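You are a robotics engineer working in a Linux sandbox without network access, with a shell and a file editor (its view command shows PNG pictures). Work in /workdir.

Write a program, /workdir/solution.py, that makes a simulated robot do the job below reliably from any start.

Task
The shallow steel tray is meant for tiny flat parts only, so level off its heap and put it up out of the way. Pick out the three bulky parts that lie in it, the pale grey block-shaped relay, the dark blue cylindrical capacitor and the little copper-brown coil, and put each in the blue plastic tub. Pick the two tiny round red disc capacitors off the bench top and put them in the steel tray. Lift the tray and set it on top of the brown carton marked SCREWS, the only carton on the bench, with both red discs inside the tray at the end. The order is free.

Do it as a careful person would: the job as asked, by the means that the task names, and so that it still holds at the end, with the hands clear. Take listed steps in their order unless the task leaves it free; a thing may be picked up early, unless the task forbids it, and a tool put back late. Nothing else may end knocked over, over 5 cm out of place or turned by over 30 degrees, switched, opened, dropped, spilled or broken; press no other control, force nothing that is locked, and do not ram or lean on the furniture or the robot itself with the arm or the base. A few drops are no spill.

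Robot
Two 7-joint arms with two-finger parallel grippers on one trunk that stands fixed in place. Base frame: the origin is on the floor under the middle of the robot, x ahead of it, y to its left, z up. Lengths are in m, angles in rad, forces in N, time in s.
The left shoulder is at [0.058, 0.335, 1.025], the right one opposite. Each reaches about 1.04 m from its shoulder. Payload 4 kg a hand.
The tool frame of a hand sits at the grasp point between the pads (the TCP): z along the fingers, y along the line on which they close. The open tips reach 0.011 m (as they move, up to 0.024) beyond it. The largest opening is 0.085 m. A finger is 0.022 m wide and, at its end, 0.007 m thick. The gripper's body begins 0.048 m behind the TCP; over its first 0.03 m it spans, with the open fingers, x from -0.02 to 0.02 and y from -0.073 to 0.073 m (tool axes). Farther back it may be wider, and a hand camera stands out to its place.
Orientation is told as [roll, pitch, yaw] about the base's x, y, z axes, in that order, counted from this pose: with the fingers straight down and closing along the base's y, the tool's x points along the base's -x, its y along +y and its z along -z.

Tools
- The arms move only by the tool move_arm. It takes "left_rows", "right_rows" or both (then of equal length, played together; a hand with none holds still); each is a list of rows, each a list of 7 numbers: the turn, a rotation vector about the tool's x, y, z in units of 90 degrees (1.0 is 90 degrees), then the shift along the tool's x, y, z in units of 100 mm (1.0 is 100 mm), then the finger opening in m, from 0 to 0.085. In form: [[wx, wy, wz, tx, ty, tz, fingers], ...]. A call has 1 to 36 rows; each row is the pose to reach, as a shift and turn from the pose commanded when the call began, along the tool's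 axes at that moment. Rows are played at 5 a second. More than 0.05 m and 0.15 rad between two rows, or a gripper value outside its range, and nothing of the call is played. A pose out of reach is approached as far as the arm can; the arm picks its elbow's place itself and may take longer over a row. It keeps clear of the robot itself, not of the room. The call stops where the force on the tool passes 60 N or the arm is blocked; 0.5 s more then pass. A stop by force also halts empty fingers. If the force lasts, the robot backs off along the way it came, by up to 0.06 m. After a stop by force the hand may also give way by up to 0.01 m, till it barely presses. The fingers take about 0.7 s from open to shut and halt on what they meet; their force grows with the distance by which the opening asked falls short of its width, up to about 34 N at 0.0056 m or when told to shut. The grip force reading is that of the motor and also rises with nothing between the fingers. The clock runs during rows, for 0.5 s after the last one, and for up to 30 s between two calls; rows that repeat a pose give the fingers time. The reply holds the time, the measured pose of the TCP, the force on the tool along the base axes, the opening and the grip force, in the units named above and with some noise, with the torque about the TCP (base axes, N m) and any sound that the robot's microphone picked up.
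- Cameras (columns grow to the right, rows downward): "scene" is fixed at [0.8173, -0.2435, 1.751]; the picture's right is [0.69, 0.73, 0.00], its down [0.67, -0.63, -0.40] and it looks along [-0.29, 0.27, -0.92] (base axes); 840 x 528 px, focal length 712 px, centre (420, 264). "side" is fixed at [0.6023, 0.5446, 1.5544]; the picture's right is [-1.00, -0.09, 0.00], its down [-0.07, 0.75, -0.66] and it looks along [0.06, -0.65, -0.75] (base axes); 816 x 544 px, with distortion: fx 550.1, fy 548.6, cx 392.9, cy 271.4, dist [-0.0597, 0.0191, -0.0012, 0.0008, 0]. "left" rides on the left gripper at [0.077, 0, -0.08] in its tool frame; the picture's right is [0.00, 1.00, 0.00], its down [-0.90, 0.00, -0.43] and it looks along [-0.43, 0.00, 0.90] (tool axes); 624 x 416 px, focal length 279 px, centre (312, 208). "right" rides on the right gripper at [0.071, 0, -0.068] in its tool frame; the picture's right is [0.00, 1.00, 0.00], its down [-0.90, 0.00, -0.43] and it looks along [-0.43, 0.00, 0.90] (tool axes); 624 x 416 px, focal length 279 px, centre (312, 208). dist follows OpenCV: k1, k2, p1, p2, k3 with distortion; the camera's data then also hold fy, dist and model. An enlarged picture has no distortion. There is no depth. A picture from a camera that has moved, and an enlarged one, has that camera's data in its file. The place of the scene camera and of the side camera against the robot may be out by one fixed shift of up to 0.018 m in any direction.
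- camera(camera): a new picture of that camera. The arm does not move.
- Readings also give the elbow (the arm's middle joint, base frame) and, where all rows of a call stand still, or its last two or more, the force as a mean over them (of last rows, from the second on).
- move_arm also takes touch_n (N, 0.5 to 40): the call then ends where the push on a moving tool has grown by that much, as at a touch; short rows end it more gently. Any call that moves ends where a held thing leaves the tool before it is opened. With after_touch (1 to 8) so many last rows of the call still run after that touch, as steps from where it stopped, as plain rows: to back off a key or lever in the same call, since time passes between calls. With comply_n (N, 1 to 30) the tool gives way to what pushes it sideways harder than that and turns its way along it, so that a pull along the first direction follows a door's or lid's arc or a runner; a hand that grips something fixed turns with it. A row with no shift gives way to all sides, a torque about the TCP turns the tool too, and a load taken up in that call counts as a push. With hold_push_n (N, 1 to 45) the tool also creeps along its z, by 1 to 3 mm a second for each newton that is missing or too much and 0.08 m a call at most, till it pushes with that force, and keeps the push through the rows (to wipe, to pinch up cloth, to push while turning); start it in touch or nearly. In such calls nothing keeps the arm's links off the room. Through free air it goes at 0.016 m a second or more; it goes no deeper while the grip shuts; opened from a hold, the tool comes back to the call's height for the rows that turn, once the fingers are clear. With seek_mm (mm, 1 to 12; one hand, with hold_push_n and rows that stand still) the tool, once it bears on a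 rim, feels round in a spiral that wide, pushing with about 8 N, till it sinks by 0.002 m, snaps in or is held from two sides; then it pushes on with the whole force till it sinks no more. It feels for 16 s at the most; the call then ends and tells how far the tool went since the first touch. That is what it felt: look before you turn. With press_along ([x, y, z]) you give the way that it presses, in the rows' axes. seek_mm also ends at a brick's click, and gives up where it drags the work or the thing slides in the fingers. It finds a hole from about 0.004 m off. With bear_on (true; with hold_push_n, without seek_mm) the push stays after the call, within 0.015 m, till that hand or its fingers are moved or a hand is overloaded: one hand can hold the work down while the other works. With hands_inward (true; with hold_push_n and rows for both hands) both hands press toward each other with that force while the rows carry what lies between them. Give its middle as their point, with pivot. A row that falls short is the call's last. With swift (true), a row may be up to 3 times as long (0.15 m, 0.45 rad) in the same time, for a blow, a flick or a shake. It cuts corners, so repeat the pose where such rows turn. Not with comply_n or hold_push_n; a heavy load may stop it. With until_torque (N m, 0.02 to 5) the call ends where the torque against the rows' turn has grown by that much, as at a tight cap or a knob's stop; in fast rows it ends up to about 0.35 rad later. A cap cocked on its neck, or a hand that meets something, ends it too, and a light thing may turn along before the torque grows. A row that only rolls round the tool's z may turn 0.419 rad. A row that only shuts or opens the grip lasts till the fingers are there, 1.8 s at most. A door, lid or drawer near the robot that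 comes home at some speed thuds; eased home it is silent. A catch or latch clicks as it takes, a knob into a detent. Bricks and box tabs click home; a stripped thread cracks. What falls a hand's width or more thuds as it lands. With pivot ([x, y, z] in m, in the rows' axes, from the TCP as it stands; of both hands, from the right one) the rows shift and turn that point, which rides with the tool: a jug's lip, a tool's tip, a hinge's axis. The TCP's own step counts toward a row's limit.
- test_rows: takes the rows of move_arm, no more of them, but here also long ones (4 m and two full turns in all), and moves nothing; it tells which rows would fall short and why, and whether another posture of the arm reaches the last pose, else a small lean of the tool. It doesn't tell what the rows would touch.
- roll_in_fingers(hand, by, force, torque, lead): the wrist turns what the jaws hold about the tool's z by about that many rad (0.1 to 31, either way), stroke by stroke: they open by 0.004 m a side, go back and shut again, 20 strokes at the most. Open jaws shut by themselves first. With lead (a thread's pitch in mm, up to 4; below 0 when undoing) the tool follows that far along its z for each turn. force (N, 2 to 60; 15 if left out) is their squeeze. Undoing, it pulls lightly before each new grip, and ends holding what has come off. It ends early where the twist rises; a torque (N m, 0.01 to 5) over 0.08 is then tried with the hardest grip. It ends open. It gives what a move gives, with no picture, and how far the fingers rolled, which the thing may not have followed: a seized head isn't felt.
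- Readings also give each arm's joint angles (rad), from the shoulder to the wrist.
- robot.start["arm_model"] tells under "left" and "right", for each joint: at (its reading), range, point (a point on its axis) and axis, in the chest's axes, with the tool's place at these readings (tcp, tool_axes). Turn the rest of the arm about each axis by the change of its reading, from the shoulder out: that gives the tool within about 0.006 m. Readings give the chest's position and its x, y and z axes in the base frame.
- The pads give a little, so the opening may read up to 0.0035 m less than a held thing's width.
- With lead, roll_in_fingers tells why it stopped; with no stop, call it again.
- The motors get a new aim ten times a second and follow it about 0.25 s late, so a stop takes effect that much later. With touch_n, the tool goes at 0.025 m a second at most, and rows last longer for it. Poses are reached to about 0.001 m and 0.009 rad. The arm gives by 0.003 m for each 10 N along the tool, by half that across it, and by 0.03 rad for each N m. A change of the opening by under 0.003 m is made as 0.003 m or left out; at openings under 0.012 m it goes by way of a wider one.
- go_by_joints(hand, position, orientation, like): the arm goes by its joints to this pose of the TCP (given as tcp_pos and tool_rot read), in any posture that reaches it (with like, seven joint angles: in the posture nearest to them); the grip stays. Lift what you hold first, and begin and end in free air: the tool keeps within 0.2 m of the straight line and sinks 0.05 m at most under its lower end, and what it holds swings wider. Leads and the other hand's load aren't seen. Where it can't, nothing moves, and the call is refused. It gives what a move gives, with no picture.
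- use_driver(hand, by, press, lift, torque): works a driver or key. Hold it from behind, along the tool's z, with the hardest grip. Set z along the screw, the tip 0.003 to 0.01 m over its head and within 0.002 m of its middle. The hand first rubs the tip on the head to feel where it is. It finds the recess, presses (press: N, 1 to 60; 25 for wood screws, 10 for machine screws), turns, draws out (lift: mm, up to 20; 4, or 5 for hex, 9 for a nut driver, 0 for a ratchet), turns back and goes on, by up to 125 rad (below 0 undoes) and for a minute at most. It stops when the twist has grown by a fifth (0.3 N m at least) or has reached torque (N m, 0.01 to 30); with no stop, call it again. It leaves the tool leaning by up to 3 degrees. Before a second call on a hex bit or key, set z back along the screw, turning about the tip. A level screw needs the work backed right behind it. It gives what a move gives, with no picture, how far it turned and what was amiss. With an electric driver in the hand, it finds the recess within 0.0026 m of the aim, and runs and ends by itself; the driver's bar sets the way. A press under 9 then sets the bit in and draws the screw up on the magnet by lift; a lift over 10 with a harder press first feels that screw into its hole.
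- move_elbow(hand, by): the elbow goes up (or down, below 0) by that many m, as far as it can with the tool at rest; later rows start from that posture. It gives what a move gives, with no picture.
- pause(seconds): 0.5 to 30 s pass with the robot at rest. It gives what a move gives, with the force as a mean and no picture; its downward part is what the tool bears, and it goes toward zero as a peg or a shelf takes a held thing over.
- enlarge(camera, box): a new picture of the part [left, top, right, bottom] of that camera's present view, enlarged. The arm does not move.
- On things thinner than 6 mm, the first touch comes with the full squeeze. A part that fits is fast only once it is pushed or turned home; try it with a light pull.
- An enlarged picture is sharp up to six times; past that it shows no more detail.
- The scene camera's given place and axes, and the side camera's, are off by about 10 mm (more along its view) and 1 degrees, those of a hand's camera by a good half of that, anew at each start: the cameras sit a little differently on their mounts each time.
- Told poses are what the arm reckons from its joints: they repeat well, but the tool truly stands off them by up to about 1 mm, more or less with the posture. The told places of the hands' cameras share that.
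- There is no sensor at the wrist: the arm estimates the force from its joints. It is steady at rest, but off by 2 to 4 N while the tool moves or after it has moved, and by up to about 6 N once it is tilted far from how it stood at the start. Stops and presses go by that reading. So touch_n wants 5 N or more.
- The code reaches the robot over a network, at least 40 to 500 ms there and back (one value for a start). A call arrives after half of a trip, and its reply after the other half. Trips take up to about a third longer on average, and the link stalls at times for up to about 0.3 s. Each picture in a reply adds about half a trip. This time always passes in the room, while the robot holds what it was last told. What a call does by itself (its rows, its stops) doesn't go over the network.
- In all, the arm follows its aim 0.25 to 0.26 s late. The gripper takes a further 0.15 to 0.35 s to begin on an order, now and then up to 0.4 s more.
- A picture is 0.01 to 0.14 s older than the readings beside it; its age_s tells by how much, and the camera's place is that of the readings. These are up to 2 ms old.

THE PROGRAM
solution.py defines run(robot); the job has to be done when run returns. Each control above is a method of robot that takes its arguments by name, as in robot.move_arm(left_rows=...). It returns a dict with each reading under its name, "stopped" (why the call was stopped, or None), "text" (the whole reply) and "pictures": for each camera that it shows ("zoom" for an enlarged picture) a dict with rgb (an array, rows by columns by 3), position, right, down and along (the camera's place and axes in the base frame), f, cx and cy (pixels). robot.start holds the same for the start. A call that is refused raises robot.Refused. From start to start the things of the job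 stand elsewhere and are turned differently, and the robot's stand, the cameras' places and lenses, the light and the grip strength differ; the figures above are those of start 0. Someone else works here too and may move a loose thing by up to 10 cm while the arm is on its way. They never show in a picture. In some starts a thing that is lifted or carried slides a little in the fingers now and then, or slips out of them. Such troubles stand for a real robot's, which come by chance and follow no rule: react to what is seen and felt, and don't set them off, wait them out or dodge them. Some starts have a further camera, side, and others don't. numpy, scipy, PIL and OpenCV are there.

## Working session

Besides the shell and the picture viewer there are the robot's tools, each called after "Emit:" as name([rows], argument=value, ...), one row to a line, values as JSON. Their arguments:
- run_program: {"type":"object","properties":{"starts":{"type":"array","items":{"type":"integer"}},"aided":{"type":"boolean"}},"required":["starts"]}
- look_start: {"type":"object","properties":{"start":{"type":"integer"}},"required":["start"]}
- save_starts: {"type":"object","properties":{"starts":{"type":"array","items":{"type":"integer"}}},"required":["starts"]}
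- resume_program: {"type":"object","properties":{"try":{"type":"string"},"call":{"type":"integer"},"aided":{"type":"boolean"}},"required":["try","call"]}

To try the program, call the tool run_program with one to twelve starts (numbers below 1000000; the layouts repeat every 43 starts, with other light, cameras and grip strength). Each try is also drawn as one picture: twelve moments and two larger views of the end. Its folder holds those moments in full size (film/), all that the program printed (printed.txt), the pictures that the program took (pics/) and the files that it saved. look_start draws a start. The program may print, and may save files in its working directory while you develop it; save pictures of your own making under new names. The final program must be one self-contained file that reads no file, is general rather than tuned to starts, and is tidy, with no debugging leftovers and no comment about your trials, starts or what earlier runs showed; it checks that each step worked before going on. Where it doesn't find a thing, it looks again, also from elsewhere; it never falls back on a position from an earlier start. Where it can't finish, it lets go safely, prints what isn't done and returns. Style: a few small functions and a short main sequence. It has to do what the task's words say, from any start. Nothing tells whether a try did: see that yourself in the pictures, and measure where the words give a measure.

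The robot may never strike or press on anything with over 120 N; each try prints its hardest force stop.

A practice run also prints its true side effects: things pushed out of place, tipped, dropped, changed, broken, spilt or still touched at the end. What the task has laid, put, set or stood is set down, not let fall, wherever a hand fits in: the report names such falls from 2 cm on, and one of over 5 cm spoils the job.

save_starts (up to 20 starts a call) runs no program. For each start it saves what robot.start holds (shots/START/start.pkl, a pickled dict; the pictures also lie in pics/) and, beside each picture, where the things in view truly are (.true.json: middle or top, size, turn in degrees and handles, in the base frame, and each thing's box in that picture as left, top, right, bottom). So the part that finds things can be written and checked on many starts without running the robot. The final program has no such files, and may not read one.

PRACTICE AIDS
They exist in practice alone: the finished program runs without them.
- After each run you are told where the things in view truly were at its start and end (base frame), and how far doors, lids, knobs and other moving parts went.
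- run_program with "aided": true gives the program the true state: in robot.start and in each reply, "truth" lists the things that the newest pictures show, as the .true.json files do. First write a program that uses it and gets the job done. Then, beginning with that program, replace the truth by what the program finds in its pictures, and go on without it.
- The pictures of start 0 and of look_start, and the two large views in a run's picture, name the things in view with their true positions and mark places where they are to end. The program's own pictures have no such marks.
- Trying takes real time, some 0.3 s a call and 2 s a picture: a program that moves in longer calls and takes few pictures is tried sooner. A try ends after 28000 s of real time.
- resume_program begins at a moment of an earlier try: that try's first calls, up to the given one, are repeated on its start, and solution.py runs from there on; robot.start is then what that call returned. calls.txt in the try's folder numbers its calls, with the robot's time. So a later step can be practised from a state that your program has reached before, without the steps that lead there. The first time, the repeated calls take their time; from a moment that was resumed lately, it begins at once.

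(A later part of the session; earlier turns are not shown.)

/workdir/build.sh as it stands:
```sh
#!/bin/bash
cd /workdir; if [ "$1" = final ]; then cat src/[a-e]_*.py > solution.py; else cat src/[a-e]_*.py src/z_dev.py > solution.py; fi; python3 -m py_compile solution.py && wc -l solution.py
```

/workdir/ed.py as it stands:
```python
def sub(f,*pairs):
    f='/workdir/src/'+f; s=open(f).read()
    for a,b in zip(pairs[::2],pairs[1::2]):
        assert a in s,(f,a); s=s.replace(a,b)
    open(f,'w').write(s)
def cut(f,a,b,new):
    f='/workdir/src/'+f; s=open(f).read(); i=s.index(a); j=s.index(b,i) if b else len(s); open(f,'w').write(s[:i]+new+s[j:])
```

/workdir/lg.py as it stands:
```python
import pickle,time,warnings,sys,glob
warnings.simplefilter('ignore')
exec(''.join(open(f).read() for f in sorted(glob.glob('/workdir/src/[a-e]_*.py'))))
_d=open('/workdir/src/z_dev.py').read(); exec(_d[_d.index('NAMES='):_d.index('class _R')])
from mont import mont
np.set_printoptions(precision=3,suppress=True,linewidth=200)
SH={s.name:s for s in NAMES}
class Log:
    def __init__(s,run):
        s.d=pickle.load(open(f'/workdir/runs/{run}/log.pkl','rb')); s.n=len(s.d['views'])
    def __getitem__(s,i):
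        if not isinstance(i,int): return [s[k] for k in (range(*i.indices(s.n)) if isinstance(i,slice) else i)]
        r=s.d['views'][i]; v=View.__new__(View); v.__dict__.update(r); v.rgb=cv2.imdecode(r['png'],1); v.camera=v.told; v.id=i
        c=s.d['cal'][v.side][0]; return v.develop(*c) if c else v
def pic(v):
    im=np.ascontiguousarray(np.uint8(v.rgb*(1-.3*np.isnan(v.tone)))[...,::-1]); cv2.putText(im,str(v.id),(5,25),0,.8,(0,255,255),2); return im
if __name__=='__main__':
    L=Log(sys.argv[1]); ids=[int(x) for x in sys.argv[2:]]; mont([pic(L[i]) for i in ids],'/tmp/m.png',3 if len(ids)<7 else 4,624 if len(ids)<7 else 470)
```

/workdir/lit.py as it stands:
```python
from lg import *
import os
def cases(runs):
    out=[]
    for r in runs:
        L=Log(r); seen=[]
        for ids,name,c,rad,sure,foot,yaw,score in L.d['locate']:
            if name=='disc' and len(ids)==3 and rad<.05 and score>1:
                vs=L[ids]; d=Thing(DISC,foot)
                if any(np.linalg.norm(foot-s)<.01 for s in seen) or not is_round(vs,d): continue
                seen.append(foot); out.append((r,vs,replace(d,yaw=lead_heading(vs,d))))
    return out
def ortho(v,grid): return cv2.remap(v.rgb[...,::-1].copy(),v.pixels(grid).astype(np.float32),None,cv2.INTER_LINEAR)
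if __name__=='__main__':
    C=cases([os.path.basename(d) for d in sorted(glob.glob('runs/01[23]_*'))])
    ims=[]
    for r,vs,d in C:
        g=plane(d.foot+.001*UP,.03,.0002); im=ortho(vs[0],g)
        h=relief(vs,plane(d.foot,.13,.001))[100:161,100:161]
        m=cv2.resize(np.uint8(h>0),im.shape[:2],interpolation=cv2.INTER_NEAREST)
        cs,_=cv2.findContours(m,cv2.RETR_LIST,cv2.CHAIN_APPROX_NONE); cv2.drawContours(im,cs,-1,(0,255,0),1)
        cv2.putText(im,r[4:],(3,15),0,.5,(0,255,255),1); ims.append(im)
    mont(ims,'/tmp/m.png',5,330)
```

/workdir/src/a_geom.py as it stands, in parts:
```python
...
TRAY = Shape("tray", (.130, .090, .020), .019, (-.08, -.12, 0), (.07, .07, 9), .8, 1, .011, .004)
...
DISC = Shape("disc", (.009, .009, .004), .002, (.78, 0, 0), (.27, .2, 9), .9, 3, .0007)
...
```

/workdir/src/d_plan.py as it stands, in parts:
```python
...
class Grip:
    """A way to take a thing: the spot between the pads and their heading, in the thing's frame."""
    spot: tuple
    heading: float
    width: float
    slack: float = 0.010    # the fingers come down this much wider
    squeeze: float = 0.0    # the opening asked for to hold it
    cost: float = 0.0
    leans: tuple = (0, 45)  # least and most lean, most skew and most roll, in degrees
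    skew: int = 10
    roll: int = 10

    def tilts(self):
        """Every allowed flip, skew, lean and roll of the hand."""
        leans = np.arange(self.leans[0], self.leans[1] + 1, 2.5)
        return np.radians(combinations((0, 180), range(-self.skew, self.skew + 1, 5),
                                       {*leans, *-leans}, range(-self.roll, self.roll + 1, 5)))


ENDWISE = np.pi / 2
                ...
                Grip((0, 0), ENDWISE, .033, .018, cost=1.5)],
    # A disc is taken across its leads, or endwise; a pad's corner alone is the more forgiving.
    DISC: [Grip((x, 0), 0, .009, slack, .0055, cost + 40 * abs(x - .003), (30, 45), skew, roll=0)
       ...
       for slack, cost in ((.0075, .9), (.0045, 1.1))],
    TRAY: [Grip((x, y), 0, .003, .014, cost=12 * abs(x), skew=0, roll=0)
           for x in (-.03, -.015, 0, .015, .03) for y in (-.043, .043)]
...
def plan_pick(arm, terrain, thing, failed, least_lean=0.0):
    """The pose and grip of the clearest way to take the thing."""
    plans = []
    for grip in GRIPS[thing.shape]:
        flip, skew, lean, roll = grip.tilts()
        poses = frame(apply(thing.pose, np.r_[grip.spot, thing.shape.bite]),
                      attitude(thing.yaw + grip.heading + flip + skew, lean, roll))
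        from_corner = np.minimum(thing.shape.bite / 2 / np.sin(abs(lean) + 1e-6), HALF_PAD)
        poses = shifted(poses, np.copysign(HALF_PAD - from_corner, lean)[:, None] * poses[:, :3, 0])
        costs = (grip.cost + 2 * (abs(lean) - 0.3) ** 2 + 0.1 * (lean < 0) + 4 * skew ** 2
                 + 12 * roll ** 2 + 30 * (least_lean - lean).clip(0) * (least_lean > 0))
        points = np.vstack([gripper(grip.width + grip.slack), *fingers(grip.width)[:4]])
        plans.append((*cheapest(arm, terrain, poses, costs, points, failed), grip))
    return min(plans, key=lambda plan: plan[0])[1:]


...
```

```bash
cd /workdir
python3 - <<'E'
from ed import *
cut('d_plan.py',"    # A disc is taken across its leads","    TRAY: [Grip((x, y), 0, .003",
'''    # A disc is held lightly, best with the pads' corners where its leads leave it.
    DISC: [Grip((x, 0), 0, .009, slack, .0055, cost + 100 * abs(x - .007), (30, 45), skew, 0, 0.15)
           for x in (.006, .007, .008)
           for slack, skew, cost in ((.0065, 10, 0), (.004, 5, .15), (.011, 35, .1))]
    + [Grip((.0005, 0), 0, .009, slack, .0075, cost, (0, 45), 10, 0)
       for slack, cost in ((.0065, .35), (.004, .5))]
    + [Grip((.004, 0), ENDWISE, .0165, slack, .012, cost, (0, 30), 5, 0)
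       for slack, cost in ((.0075, 1.2), (.0045, 1.4))],
''')
sub('d_plan.py',"    roll: int = 10\n","    roll: int = 10\n    backward: float = 0.0   # the added cost of fingers that point against the thing's heading\n")
sub('d_plan.py',"""0.1 * (lean < 0) + 4 * skew ** 2
                 + 12 * roll ** 2 + 30""","""0.1 * (lean < 0) + 2.5 * skew ** 2
                 + grip.backward * (lean * np.cos(flip) < 0)
                 + 12 * roll ** 2 + 30""")
E
cat ed.py; sed -n 1,45p src/d_plan.py; cat lit3.py; cat src/z_dev.py; cat sm.sh dl.sh
```

```text
def sub(f,*pairs):
    f='/workdir/src/'+f; s=open(f).read()
    for a,b in zip(pairs[::2],pairs[1::2]):
        assert a in s,(f,a); s=s.replace(a,b)
    open(f,'w').write(s)
def cut(f,a,b,new):
    f='/workdir/src/'+f; s=open(f).read(); i=s.index(a); j=s.index(b,i) if b else len(s); open(f,'w').write(s[:i]+new+s[j:])


# ---------------------------------------------------------------- choosing poses

@dataclass(frozen=True)
class Grip:
    """A way to take a thing: the spot between the pads and their heading, in the thing's frame."""
    spot: tuple
    heading: float
    width: float
    slack: float = 0.010    # the fingers come down this much wider
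    squeeze: float = 0.0    # the opening asked for to hold it
    cost: float = 0.0
    leans: tuple = (0, 45)  # least and most lean, most skew and most roll, in degrees
    skew: int = 10
    roll: int = 10
    backward: float = 0.0   # the added cost of fingers that point against the thing's heading

    def tilts(self):
        """Every allowed flip, skew, lean and roll of the hand."""
        leans = np.arange(self.leans[0], self.leans[1] + 1, 2.5)
        return np.radians(combinations((0, 180), range(-self.skew, self.skew + 1, 5),
                                       {*leans, *-leans}, range(-self.roll, self.roll + 1, 5)))


ENDWISE = np.pi / 2
GRIPS = {
    RELAY: [Grip((0, 0), 0, .020), Grip((0, 0), ENDWISE, .028, cost=.2)],
    COIL: [Grip((0, 0), 0, .0115), Grip((0, 0), 0, .0115, .005, cost=.2),
           Grip((0, 0), ENDWISE, .018, .018, cost=1.5)],
    CAPACITOR: [Grip((0, 0), 0, .0145), Grip((0, 0), 0, .0145, .005, cost=.2),
                Grip((0, 0), ENDWISE, .033, .018, cost=1.5)],
    # A disc is held lightly, best with the pads' corners where its leads leave it.
    DISC: [Grip((x, 0), 0, .009, slack, .0055, cost + 100 * abs(x - .007), (30, 45), skew, 0, 0.15)
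           for x in (.006, .007, .008)
           for slack, skew, cost in ((.0065, 10, 0), (.004, 5, .15), (.011, 35, .1))]
    + [Grip((.0005, 0), 0, .009, slack, .0075, cost, (0, 45), 10, 0)
       for slack, cost in ((.0065, .35), (.004, .5))]
    + [Grip((.004, 0), ENDWISE, .0165, slack, .012, cost, (0, 30), 5, 0)
       for slack, cost in ((.0075, 1.2), (.0045, 1.4))],
    TRAY: [Grip((x, y), 0, .003, .014, cost=12 * abs(x), skew=0, roll=0)
           for x in (-.03, -.015, 0, .015, .03) for y in (-.043, .043)]
    + [Grip((x, y), ENDWISE, .003, .014, cost=.4 + 12 * abs(y), skew=0, roll=0)
       for x in (-.063, .063) for y in (-.015, 0, .015)],
}
from lit import *
import lg
S={}; _c=lg.cheapest
def ch(*a):
    o=_c(*a); S["c"]=o[0]; S["m"]=min(S.get("m",99),o[0]); return o
lg.cheapest=ch
def boxes(truth,d):
    o={}
    for t in truth:
        if 'size' in t and 'yaw' in t and 'foot_top_z' in t and max(t['size'])<.035 and 0.0055<np.hypot(*(t['centre']-d.foot)[:2])<.06: o[tuple(t['centre'])]=t
    return list(o.values())
def clearance(pts,t):
    a=np.radians(t['yaw']); p=(pts-t['centre'])@Rotation.from_euler('z',a).as_matrix()
    return np.linalg.norm((abs(p)-np.array(t['size'])/2).clip(0),axis=1).min()
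class A(Arm):
    def __init__(s,side='left'): s.sign=1 if side=='left' else -1; s.shoulder=np.array([.058,.335*s.sign,1.025])
def show(C,only=None):
  ims=[]
  for r,vs,d in C:
    t0=time.time(); T=Terrain(d.foot,[],vs,d); p,g=plan_pick(A(),T,d,[]); c=S.pop("m"); t0=time.time()-t0
    G=plane(d.foot+.001*UP,.03,.0002); im=ortho(vs[0],G)
    for lay,col in ((3,(0,255,0)),(22,(255,255,0))):
        m=cv2.resize(np.uint8(T.crowding[lay]>3)[100:161,100:161],(305,305),interpolation=cv2.INTER_NEAREST)[2:-2,2:-2]
        cs,_=cv2.findContours(m,cv2.RETR_LIST,cv2.CHAIN_APPROX_NONE); cv2.drawContours(im,cs,-1,col,1)
    if p is None: print(r,'NO PLAN'); continue
    pts=apply(p,np.vstack([gripper(g.width+g.slack),*fingers(g.width)[:4]]))
    for q in pts[pts[:,2]<d.foot[2]+.0065]:
        cv2.circle(im,tuple(int(x) for x in ((q-d.foot)[1::-1]/.0002+150)),1,(0,0,255) if q[2]<d.foot[2]+.003 else (255,0,0),-1)
    dense=np.vstack([block((-.011,g.width/2,tip(g.width)),(.011,(g.width+g.slack)/2+.007,tip(g.width)-.012),.0005)*(1,s,1) for s in(1,-1)]+[gripper(g.width+g.slack)])
    dense=apply(p,dense); dense[:,2]+=.76-d.foot[2]
    cl=sorted((clearance(dense,t),t['name']) for t in boxes([t for v in vs for t in v.truth],d))
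    h,l,_=Rotation.from_matrix(p[:3,:3]*(1,-1,-1)).as_euler('ZYX',degrees=True)
    txt="%s c%.2f l%.0f w%.0f+%.0f s%.0f k%.0f"%(r[4:].replace("start",""),c,-l,g.width*1e3,g.slack*1e3,g.spot[0]*1e3,np.degrees(wrap(np.radians(h)-d.yaw-g.heading,np.pi))); t2='%.1f %s'%(cl[0][0]*1e3,cl[0][1]) if cl else ''
    if only and c<only and not (cl and cl[0][0]<.003): continue
    print(txt,t2,'%.1fs'%t0)
    cv2.putText(im,txt,(3,15),0,.5,(0,255,255),1);cv2.putText(im,t2,(3,295),0,.5,(0,255,255),1); ims.append(im)
  mont(ims,'/tmp/m.png',6,301)
if __name__=='__main__':
    show(cases([os.path.basename(d) for a in sys.argv[2:] for d in sorted(glob.glob('runs/%s*'%a)) if __import__('os').path.exists(d+'/log.pkl')]),float(sys.argv[1]))


# ======== development hooks
import pickle, time, traceback
_LOG={'views':[],'locate':[]}; _f=open('dev.txt','w'); _S={}
def _p(*a):
    print(*a,file=_f,flush=True)
NAMES={TRAY:'parts tray',TUB:'blue parts tub',CARTON:'spares box',RELAY:'relay',COIL:'choke coil',CAPACITOR:'capacitor',DISC:'disc capacitor'}
def _true(T,shape):
    o=[]
    for t in T:
        if t['name']==NAMES[shape] and (shape is not DISC or t['size'][0]>.0165):
            a=np.radians(t['yaw']); k={COIL:.004,CAPACITOR:.004,DISC:-.004}.get(shape,0)
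            o.append((np.array(t['centre'])+k*np.array([np.cos(a),np.sin(a),0]),a+(np.pi/2 if shape in(CARTON,RELAY) else 0)))
    return o
def _err(f,T):
    s='%s %.2f @(%.3f %.3f %.3f %.0f)'%(f.shape.name,f.score,*f.foot,np.degrees(f.yaw)); o=_true(T,f.shape)
    if o:
        c,a=min(o,key=lambda o:np.linalg.norm(o[0][:2]-f.foot[:2]))
        s+=' err(%.1f %.1f %.0f)'%(*(f.foot-c)[:2]*1000,np.degrees(wrap(f.yaw-a,np.pi)))
    return s
class _R:
    def __init__(s,r): s.r=r; s.start=r.start; s.Refused=r.Refused; s.n=0; s.t=0; s.truth=[]; s.j={}
    def __getattr__(s,k):
        def f(**kw):
            o=getattr(s.r,k)(**kw); s.n+=1; s.t=o.get('time_s',s.t); s.truth=o.get('truth',[])
            if k=='go_by_joints': _p('      !! BYJ',s.n,o['time_s'])
            if k=='move_arm':
                for h in('left','right'):
                    J=o[h+'_joint angles']; s.j[h]=max(s.j.get(h,0),abs(J[0]))
                    if h+'_rows' in kw and (abs(J[0])>1.9 or J[1]<0): _p('      JJ',s.n,h,J,o[h+'_tcp_pos'],o[h+'_tool_rot'])
                x=[l[:110] for l in o['text'].split('\n') if not l.startswith(('left_','right_','chest','time_s','left joints','right joints')) and 'changed by as much' not in l and l.strip()]
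                if x: _p('      !!',s.n,x)
            return o
        return f
_look=Arm.look
def _look2(self,*a,**k):
    v=_look(self,*a,**k); v.id=len(_LOG['views']); v.truth=_S['r'].truth; v.side=self.side
    _LOG['views'].append(dict(png=cv2.imencode('.png',v.rgb)[1],focal=v.focal,centre=v.centre,head=v.head,told=v.told,hidden=v.hidden,truth=v.truth,side=v.side,call=_S['r'].n)); return v
Arm.look=_look2
_locate=locate
def locate(views,shape,centre,radius,allowed=anywhere,sure=1.0):
    f=_locate(views,shape,centre,radius,allowed,-9); ok=f.score>sure*shape.least_score
    _LOG['locate'].append(([v.id for v in views],shape.name,centre,radius,sure,f.foot,f.yaw,f.score))
    _p('    v%d+%d r%.2f'%(views[0].id,len(views),radius),'  ' if ok else 'no',_err(f,[t for v in views for t in v.truth])); return f if ok else None
def _wrap(owner,name,fmt):
    g=getattr(owner,name) if owner else globals()[name]
    def f(*a,**k):
        t=time.process_time(); o=g(*a,**k); _p('[%d %.0fs]'%(_S['r'].n,_S['r'].t),name,fmt(o,*a,**k),'cpu %.1f'%(time.process_time()-t)); return o
    setattr(owner,name,f) if owner else globals().__setitem__(name,f)
def _ps(p):
    if p is None: return 'None'
    h,l,r=Rotation.from_matrix(p[:3,:3]*(1,-1,-1)).as_euler('ZYX',degrees=True); return '(%.3f %.3f %.3f) h%.0f l%.0f r%.0f'%(*p[:3,3],h,-l,r)
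_wrap(None,'fit_mount',lambda o,*a:o and (np.round(o[0]*1000,1).tolist(),len(o[1]),round(float(o[1][0,2]),4)))
_ch=cheapest
def cheapest(*a):
    o=_ch(*a); _S['c']=o[0]; _S['m']=min(_S.get('m',99),o[0]); return o
_wrap(None,'plan_pick',lambda o,*a:'%s cost %.2f %s w%.4f+%.4f spot %s'%(a[2].shape.name,_S.pop('m'),_ps(o[0]),o[1].width,o[1].slack,o[1].spot))
_wrap(None,'plan_put',lambda o,*a:'cost %.2f %s'%(_S.pop('m'),_ps(o)))
_wrap(None,'is_round',lambda o,*a:o or 'no')
_wrap(None,'lead_heading',lambda o,v,d:_err(replace(d,yaw=o),[t for w in v for t in w.truth]))
_wrap(Arm,'touch_down',lambda o,s,*a:'%.1f mm F%s'%(o*1000,s.reading[s.side+'_force']))
_wrap(Arm,'set_fingers',lambda o,s,w:'%.4f -> %.4f f%.0f'%(w,s.width,s.reading[s.side+'_grip_force']))
_wrap(None,'pick',lambda o,s,t,*a:t.shape.name+(' HELD %.4f'%s.arm.width if o else ' FAILED'))
_bf=best_fit
def best_fit(*a):
    o=_bf(*a); _S['bf']=_S.get('bf',[])[-1:]+[o.score]; return o
_wrap(None,'confirm',lambda o,arm,t:'%s %s %.2f %.2f'%(t.shape.name,'MOVED' if o is None else np.round((o.foot-t.foot)[:2]*1000,1),*_S['bf']))
_wrap(Arm,'survey',lambda o,*a:'')
_wrap(Scene,'count',lambda o,s,sh,c:'%s in %s: %d'%(sh.name,c.name,o))
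_wrap(None,'deliver',lambda o,s,sh,*a:'%s %s ========'%(sh.name,o))
_fl=Arm.forget_load
def _fl2(s):
    if s.load and not s.holds(s.load.grip): _p('      !! LOST',s.load.thing.shape.name,_S['r'].n,_ps(s.pose),s.width)
    _fl(s)
Arm.forget_load=_fl2
_ji=Scene.__init__
def _ji2(s,r): _ji(s,r); _S['job']=s
Scene.__init__=_ji2
_run=run
def run(robot):
    _S['r']=_R(robot); t=time.time()
    try: _run(_S['r'])
    except Exception: _p(traceback.format_exc()); print(traceback.format_exc())
    j=_S['job']; _LOG['cal']={a.side:(a.calibration,getattr(a,'bench',None)) for a in(j.left,j.right)}
    _p('real',round(time.time()-t),'pics',len(_LOG['views']),'j1',*_S['r'].j.values(),'MB',__import__('resource').getrusage(0).ru_maxrss//1024); pickle.dump(_LOG,open('log.pkl','wb'))
#!/bin/bash
# summary of runs: ./sm.sh 013 014 ...
for r in "$@"; do for d in /workdir/runs/${r}_*; do echo "== $(basename $d) $(tail -1 $d/dev.txt) $(tail -1 $d/printed.txt)"; grep -E 'FAILED|MOVED|!!|False|Traceback|Error|None' $d/dev.txt | cut -c1-140; done; done
#!/bin/bash
# disc log of a run
awk '/deliver capacitor/{f=1} f' /workdir/runs/$1/dev.txt | grep -E 'lead_heading|plan_pick disc|touch_down|set_fingers 0.00[0-9]|set_fingers 0.0120|LOST|pick disc|confirm disc|!! [0-9]+ ..(left|right)' | sed -E 's/ cpu .*//; s/^\[([0-9]+) [0-9]+s\]/\1/; s/lead_heading disc //; s/[0-9]+ plan_pick disc cost/|/; s/[0-9]+ touch_down/| T/; s/[0-9]+ set_fingers/|/; s/[0-9]+ confirm disc (.*) [0-9.]+ [0-9.]+/| \1/; s/[0-9]+ pick disc/|/; s/ +!! LOST disc [0-9]+ .*\) .* /| LOST /; s/ r-?0 / /; s/ mm F\[.*, .*, (.*)\]/ F\1/; s/0\.0/./g; s/ 0\.76[0-9]//; s/ 0\.759//; s/spot \((.*), 0\)/s\1/' | awk '/@/{printf "\n"} {printf "%s ",$0} END{print ""}' | cut -c1-230
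```

```bash
cd /workdir && ./build.sh && python3 lit3.py 0.6 013 018 021 027 2>&1 | tail -50
```

```text
1087 solution.py
1 c1.12 l42 w9+11 s7 k25  0.6s
11 c1.30 l45 w9+4 s0 k5 22.7 screw 0.6s
20 c1.20 l17 w16+8 s4 k0 7.2 screw 0.6s
3 c3.92 l30 w9+11 s6 k-35 2.0 rosin crumb 0.6s
10 c0.78 l35 w9+11 s7 k-20 5.7 resistor 0.6s
15 c0.41 l32 w9+11 s7 k-15 0.0 disc capacitor 0.6s
20 c1.20 l17 w16+8 s4 k0 7.2 screw 0.6s
20 c1.17 l37 w9+11 s6 k-20 6.1 screw 0.6s
26 c3.00 l20 w9+6 s0 k-10 4.7 screw 0.6s
26 c3.69 l30 w9+11 s6 k-35  0.6s
27 c1.19 l-15 w9+6 s0 k-10 26.6 screw 0.6s
27 c3.22 l20 w16+8 s4 k5 2.4 screw 0.6s
3 c3.35 l30 w9+11 s8 k25 2.1 long screw 0.6s
3 c1.33 l17 w16+8 s4 k-5 9.2 plastic shard 0.7s
36 c0.87 l20 w9+4 s0 k10 0.5 screw 0.6s
47 c4.60 l30 w9+6 s7 k0 0.9 long screw 0.7s
47 c2.43 l17 w16+8 s4 k-5 0.8 rosin crumb 0.7s
59 c0.99 l37 w9+11 s7 k15 20.4 resistor 0.6s
63 c1.20 l17 w16+8 s4 k0 6.3 screw 0.6s
63 c17.40 l27 w16+8 s4 k5  0.6s
66 c1.38 l35 w9+11 s7 k35  0.6s
66 c2.43 l42 w9+6 s0 k10  0.6s
66 c0.81 l38 w9+11 s7 k20 5.3 screw 0.5s
72 c0.92 l37 w9+6 s0 k-10 14.8 screw 0.6s
72 c0.23 l35 w9+6 s7 k5 0.0 disc capacitor 0.6s
74 c1.54 l45 w9+6 s0 k5 11.0 screw 0.6s
74 c0.49 l35 w9+6 s7 k5 0.7 screw 0.6s
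80 c0.79 l32 w9+11 s6 k-20 4.5 resistor 0.6s
82 c0.84 l30 w9+11 s7 k-25 1.7 screw 0.6s
84 c1.19 l37 w9+11 s7 k30 24.2 screw 0.6s
84 c0.87 l32 w9+11 s7 k-25 5.5 screw 0.6s
349 c0.65 l30 w9+11 s7 k-15 20.2 screw 0.6s
349 c8.04 l35 w9+6 s7 k-10  0.6s
351 c0.80 l30 w9+11 s7 k25 5.5 resistor 0.6s
351 c0.85 l42 w9+6 s0 k-10 0.8 screw 0.6s
351 c0.27 l30 w9+6 s7 k5 0.0 disc capacitor 0.6s
352 c2.03 l42 w9+11 s8 k15 25.6 resistor 0.5s
357 c1.51 l30 w9+4 s0 k-5 0.0 screw 0.6s
360 c1.03 l37 w9+11 s7 k15 20.4 resistor 0.6s
360 c1.01 l35 w9+11 s7 k-25 5.5 resistor 0.5s
361 c1.58 l27 w16+8 s4 k5 4.0 screw 0.6s
361 c5.99 l12 w16+4 s4 k-5  0.6s
361 c4.02 l30 w16+8 s4 k-0  0.6s
361 c3.91 l30 w16+8 s4 k0  0.6s
362 c0.33 l35 w9+6 s7 k-5 2.1 screw 0.6s
362 c4.60 l30 w9+6 s7 k0 27.5 resistor 0.6s
363 c0.33 l30 w9+6 s7 k-10 0.0 disc capacitor 0.6s
366 c0.24 l32 w9+6 s7 k-5 1.9 screw 0.6s
```

View /tmp/m.png

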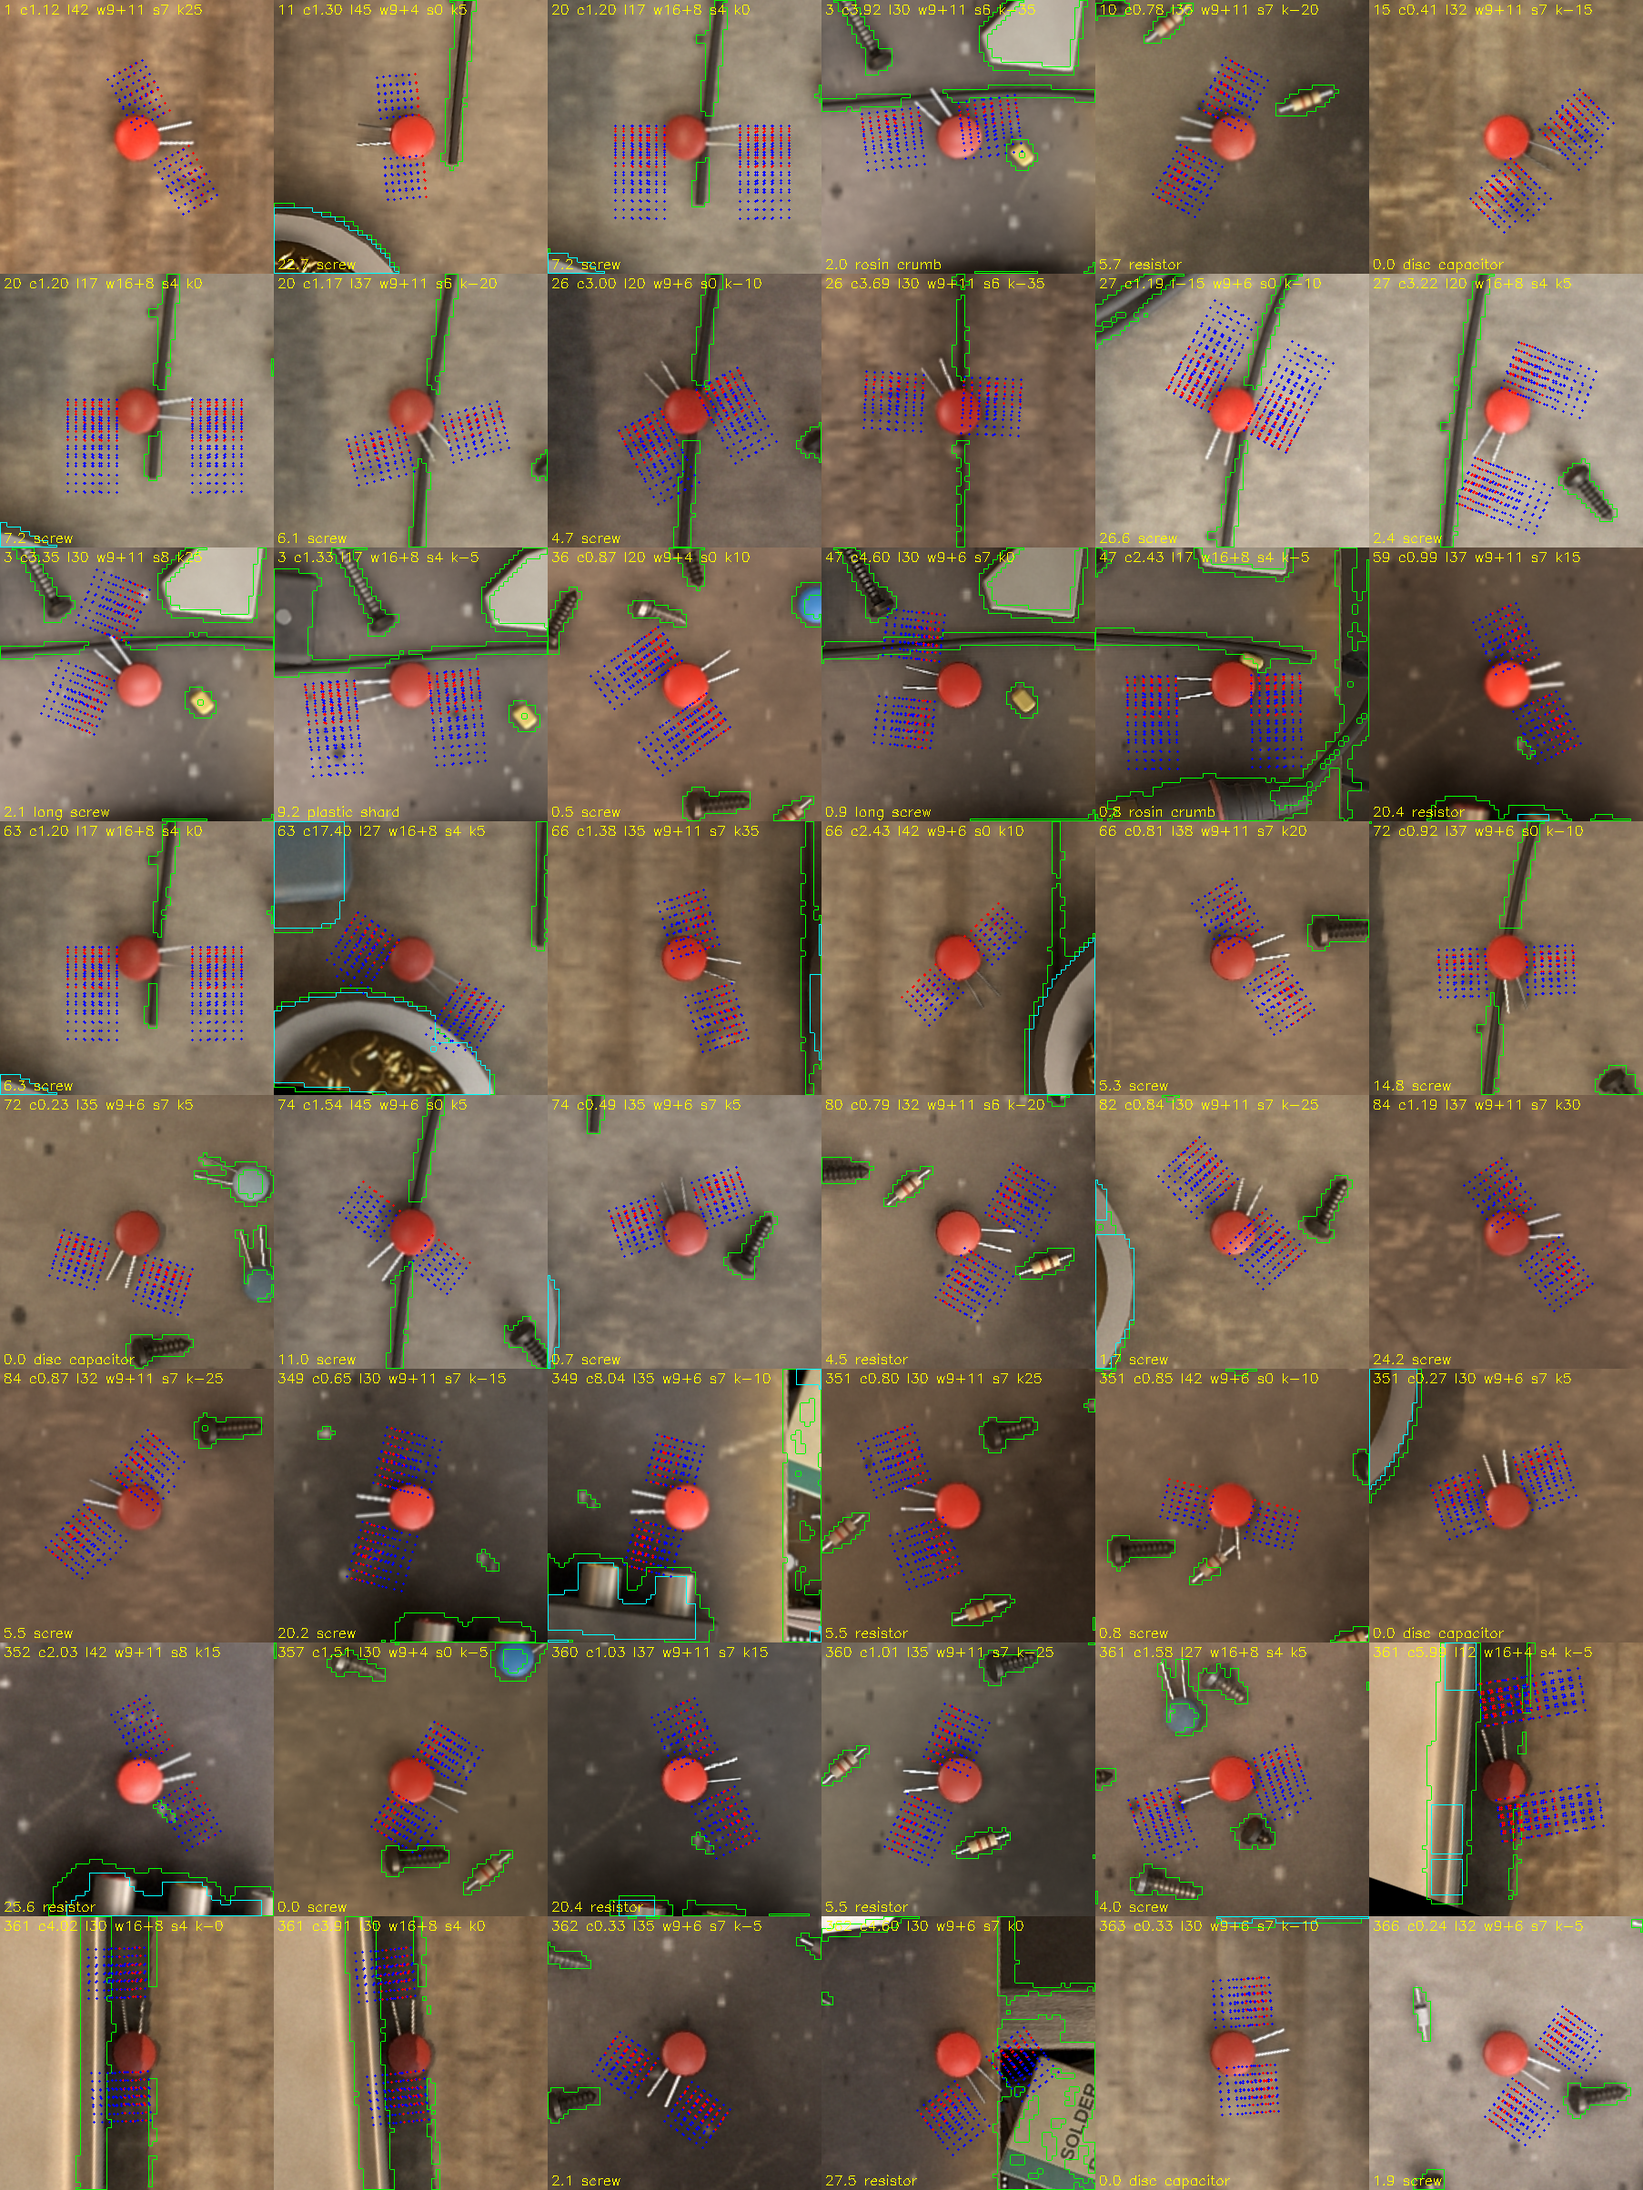

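Emit:
run_program(starts=[691,692,695,705,706,708,711,714,715,717,719,689], aided=true)

```text
start 691: the program ran to its end; ended at 618 s after 397 calls; force stops 0; side effects: none; picture: runs/032_start691/film.png
truly, at the start (base frame, m): relay middle [0.72, -0.01, 0.775], turned 180.0 degrees; blue parts tub middle [0.708, -0.122, 0.78], turned -176.0 degrees; capacitor middle [0.642, -0.006, 0.771], turned -90.0 degrees; choke coil middle [0.684, -0.012, 0.77], turned 180.0 degrees; disc capacitor middle [0.67, 0.409, 0.763], turned -139.0 degrees; parts tray middle [0.68, -0.01, 0.77], turned 175.0 degrees; disc capacitor middle [0.714, 0.32, 0.762], turned -70.0 degrees; spares box middle [0.701, -0.262, 0.805], turned -87.0 degrees; far socket switch middle [0.523, 0.345, 0.798], turned to -10.0 degrees (shut -10.0, open 10.0); black plug adapter middle [0.514, 0.401, 0.812], turned -120.0 degrees; middle socket switch middle [0.546, 0.383, 0.798], turned to -10.0 degrees (shut -10.0, open 10.0); orange iron plug middle [0.54, 0.434, 0.808], turned -120.0 degrees; heat sink middle [0.574, 0.284, 0.775], turned -130.0 degrees; extension board middle [0.529, 0.392, 0.778], turned -120.0 degrees; iron rest middle [0.565, 0.12, 0.782], turned -92.0 degrees; near socket switch middle [0.567, 0.419, 0.798], turned to -10.0 degrees (shut -10.0, open 10.0)
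truly, at the end (base frame, m): relay middle [0.731, -0.113, 0.775], turned -106.0 degrees; blue parts tub middle [0.709, -0.121, 0.78], turned -176.0 degrees; capacitor middle [0.694, -0.126, 0.771], turned -117.0 degrees; choke coil middle [0.68, -0.112, 0.77], turned -95.0 degrees; disc capacitor middle [0.67, 0.409, 0.763], turned -139.0 degrees; parts tray middle [0.702, -0.263, 0.86], turned -177.0 degrees; disc capacitor middle [0.705, -0.259, 0.856], turned 59.0 degrees; spares box middle [0.701, -0.262, 0.805], turned -87.0 degrees; black plug adapter middle [0.514, 0.401, 0.812], turned -120.0 degrees; orange iron plug middle [0.54, 0.434, 0.808], turned -120.0 degrees; near socket switch middle [0.567, 0.419, 0.798], turned to -10.0 degrees (shut -10.0, open 10.0); middle socket switch middle [0.546, 0.383, 0.798], turned to -10.0 degrees (shut -10.0, open 10.0); far socket switch middle [0.523, 0.345, 0.798], turned to -10.0 degrees (shut -10.0, open 10.0); extension board middle [0.529, 0.392, 0.778], turned -120.0 degrees; soldering iron middle [0.571, 0.349, 0.773], turned -123.0 degrees; silver capacitor middle [0.629, 0.388, 0.767], turned -150.0 degrees
truly, parts that move: far socket switch turns from -10 (shut) to 10 (open) degrees: -10 at the start, -10 to -10 on the way, -10 at the end; middle socket switch turns from -10 (shut) to 10 (open) degrees: -10 at the start, -10 to -10 on the way, -10 at the end; near socket switch turns from -10 (shut) to 10 (open) degrees: -10 at the start, -10 to -10 on the way, -10 at the end; sprung battery contact slides from 0 (shut) to 4 (open) mm: -0 at the start, -0 to -0 on the way, -0 at the end; black test button slides from 0 (shut) to 1 (open) mm: -0 at the start, -0 to -0 on the way, -0 at the end; tester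 switch turns from -10 (shut) to 10 (open) degrees: -10 at the start, -10 to -10 on the way, -10 at the end; mains switch turns from -10 (shut) to 10 (open) degrees: 10 at the start, 10 to 10 on the way, 10 at the end; red slider slides from 0 (shut) to 12 (open) mm: -0 at the start, -0 to -0 on the way, -0 at the end
Not done: both discs in the tray

start 692: the program ran to its end; ended at 426 s after 270 calls; force stops 0; side effects: none; picture: runs/032_start692/film.png
truly, at the start (base frame, m): relay middle [0.72, -0.06, 0.775], turned -180.0 degrees; blue parts tub middle [0.595, -0.291, 0.78], turned 4.0 degrees; capacitor middle [0.642, -0.056, 0.771], turned -90.0 degrees; choke coil middle [0.684, -0.062, 0.77], turned -180.0 degrees; disc capacitor middle [0.827, 0.256, 0.762], turned -12.0 degrees; parts tray middle [0.68, -0.06, 0.77], turned 175.0 degrees; disc capacitor middle [0.672, 0.357, 0.762], turned -100.0 degrees; spares box middle [0.819, -0.279, 0.805], turned -126.0 degrees; far socket switch middle [0.523, 0.295, 0.798], turned to -10.0 degrees (shut -10.0, open 10.0); black plug adapter middle [0.514, 0.351, 0.812], turned -120.0 degrees; middle socket switch middle [0.545, 0.333, 0.798], turned to -10.0 degrees (shut -10.0, open 10.0); orange iron plug middle [0.54, 0.384, 0.808], turned -120.0 degrees; heat sink middle [0.574, 0.234, 0.775], turned -130.0 degrees; extension board middle [0.528, 0.343, 0.778], turned -120.0 degrees; near socket switch middle [0.566, 0.369, 0.798], turned to -10.0 degrees (shut -10.0, open 10.0); soldering iron middle [0.571, 0.3, 0.773], turned -123.0 degrees
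truly, at the end (base frame, m): relay middle [0.62, -0.281, 0.775], turned -107.0 degrees; blue parts tub middle [0.595, -0.291, 0.78], turned 4.0 degrees; capacitor middle [0.588, -0.295, 0.771], turned -116.0 degrees; choke coil middle [0.567, -0.292, 0.77], turned -175.0 degrees; disc capacitor middle [0.798, -0.284, 0.856], turned -27.0 degrees; parts tray middle [0.823, -0.279, 0.86], turned -175.0 degrees; disc capacitor middle [0.819, -0.277, 0.856], turned 143.0 degrees; spares box middle [0.819, -0.279, 0.805], turned -126.0 degrees; orange iron plug middle [0.54, 0.384, 0.808], turned -120.0 degrees; black plug adapter middle [0.514, 0.351, 0.812], turned -120.0 degrees; near socket switch middle [0.566, 0.369, 0.798], turned to -10.0 degrees (shut -10.0, open 10.0); middle socket switch middle [0.545, 0.333, 0.798], turned to -10.0 degrees (shut -10.0, open 10.0); extension board middle [0.528, 0.343, 0.778], turned -120.0 degrees; far socket switch middle [0.523, 0.295, 0.798], turned to -10.0 degrees (shut -10.0, open 10.0); soldering iron middle [0.571, 0.3, 0.773], turned -123.0 degrees; insulated spade terminal middle [0.629, 0.361, 0.763], turned -110.0 degrees
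truly, parts that move: far socket switch turns from -10 (shut) to 10 (open) degrees: -10 at the start, -10 to -10 on the way, -10 at the end; middle socket switch turns from -10 (shut) to 10 (open) degrees: -10 at the start, -10 to -10 on the way, -10 at the end; near socket switch turns from -10 (shut) to 10 (open) degrees: -10 at the start, -10 to -10 on the way, -10 at the end; sprung battery contact slides from 0 (shut) to 4 (open) mm: -0 at the start, -0 to -0 on the way, -0 at the end; black test button slides from 0 (shut) to 1 (open) mm: -0 at the start, -0 to -0 on the way, -0 at the end; tester switch turns from -10 (shut) to 10 (open) degrees: -10 at the start, -10 to -10 on the way, -10 at the end; mains switch turns from -10 (shut) to 10 (open) degrees: 10 at the start, 10 to 10 on the way, 10 at the end; red slider slides from 0 (shut) to 12 (open) mm: -0 at the start, -0 to -0 on the way, -0 at the end
All done.

start 695: the program ran to its end; ended at 437 s after 233 calls; force stops 0; side effects: none; picture: runs/032_start695/film.png
truly, at the start (base frame, m): relay middle [0.72, -0.01, 0.775], turned 180.0 degrees; blue parts tub middle [0.789, -0.252, 0.78], turned -8.0 degrees; capacitor middle [0.642, -0.006, 0.771], turned -90.0 degrees; choke coil middle [0.684, -0.012, 0.77], turned 180.0 degrees; disc capacitor middle [0.807, 0.239, 0.762], turned -168.0 degrees; parts tray middle [0.68, -0.01, 0.77], turned 175.0 degrees; disc capacitor middle [0.807, 0.335, 0.762], turned -99.0 degrees; spares box middle [0.59, -0.234, 0.805], turned 84.0 degrees; iron rest middle [0.565, 0.12, 0.782], turned -92.0 degrees; far socket switch middle [0.523, 0.345, 0.798], turned to -10.0 degrees (shut -10.0, open 10.0); black plug adapter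 middle [0.514, 0.401, 0.812], turned -120.0 degrees; heat sink middle [0.574, 0.284, 0.775], turned -130.0 degrees; middle socket switch middle [0.546, 0.383, 0.798], turned to -10.0 degrees (shut -10.0, open 10.0); AV line tester middle [0.68, 0.15, 0.777], turned -176.0 degrees; mains switch middle [0.478, -0.284, 0.637], turned to 10.0 degrees (shut -10.0, open 10.0); extension board middle [0.529, 0.392, 0.778], turned -120.0 degrees
truly, at the end (base frame, m): relay middle [0.813, -0.246, 0.775], turned -118.0 degrees; blue parts tub middle [0.788, -0.25, 0.78], turned -9.0 degrees; capacitor middle [0.773, -0.25, 0.771], turned -131.0 degrees; choke coil middle [0.756, -0.243, 0.77], turned -176.0 degrees; disc capacitor middle [0.558, -0.241, 0.856], turned 173.0 degrees; parts tray middle [0.592, -0.234, 0.86], turned -166.0 degrees; disc capacitor middle [0.587, -0.233, 0.856], turned 175.0 degrees; spares box middle [0.59, -0.234, 0.805], turned 84.0 degrees; black plug adapter middle [0.514, 0.401, 0.812], turned -120.0 degrees; orange iron plug middle [0.54, 0.434, 0.808], turned -120.0 degrees; near socket switch middle [0.567, 0.419, 0.798], turned to -10.0 degrees (shut -10.0, open 10.0); middle socket switch middle [0.546, 0.383, 0.798], turned to -10.0 degrees (shut -10.0, open 10.0); far socket switch middle [0.523, 0.345, 0.798], turned to -10.0 degrees (shut -10.0, open 10.0); extension board middle [0.529, 0.392, 0.778], turned -120.0 degrees; soldering iron middle [0.571, 0.349, 0.773], turned -123.0 degrees; silver capacitor middle [0.629, 0.388, 0.767], turned -150.0 degrees
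truly, parts that move: far socket switch turns from -10 (shut) to 10 (open) degrees: -10 at the start, -10 to -10 on the way, -10 at the end; middle socket switch turns from -10 (shut) to 10 (open) degrees: -10 at the start, -10 to -10 on the way, -10 at the end; mains switch turns from -10 (shut) to 10 (open) degrees: 10 at the start, 10 to 10 on the way, 10 at the end; near socket switch turns from -10 (shut) to 10 (open) degrees: -10 at the start, -10 to -10 on the way, -10 at the end; sprung battery contact slides from 0 (shut) to 4 (open) mm: -0 at the start, -0 to -0 on the way, -0 at the end; black test button slides from 0 (shut) to 1 (open) mm: -0 at the start, -0 to -0 on the way, -0 at the end; tester switch turns from -10 (shut) to 10 (open) degrees: -10 at the start, -10 to -10 on the way, -10 at the end; red slider slides from 0 (shut) to 12 (open) mm: -0 at the start, -0 to -0 on the way, -0 at the end
All done.

start 705: the program ran to its end; ended at 424 s after 233 calls; force stops 0; side effects: none; picture: runs/032_start705/film.png
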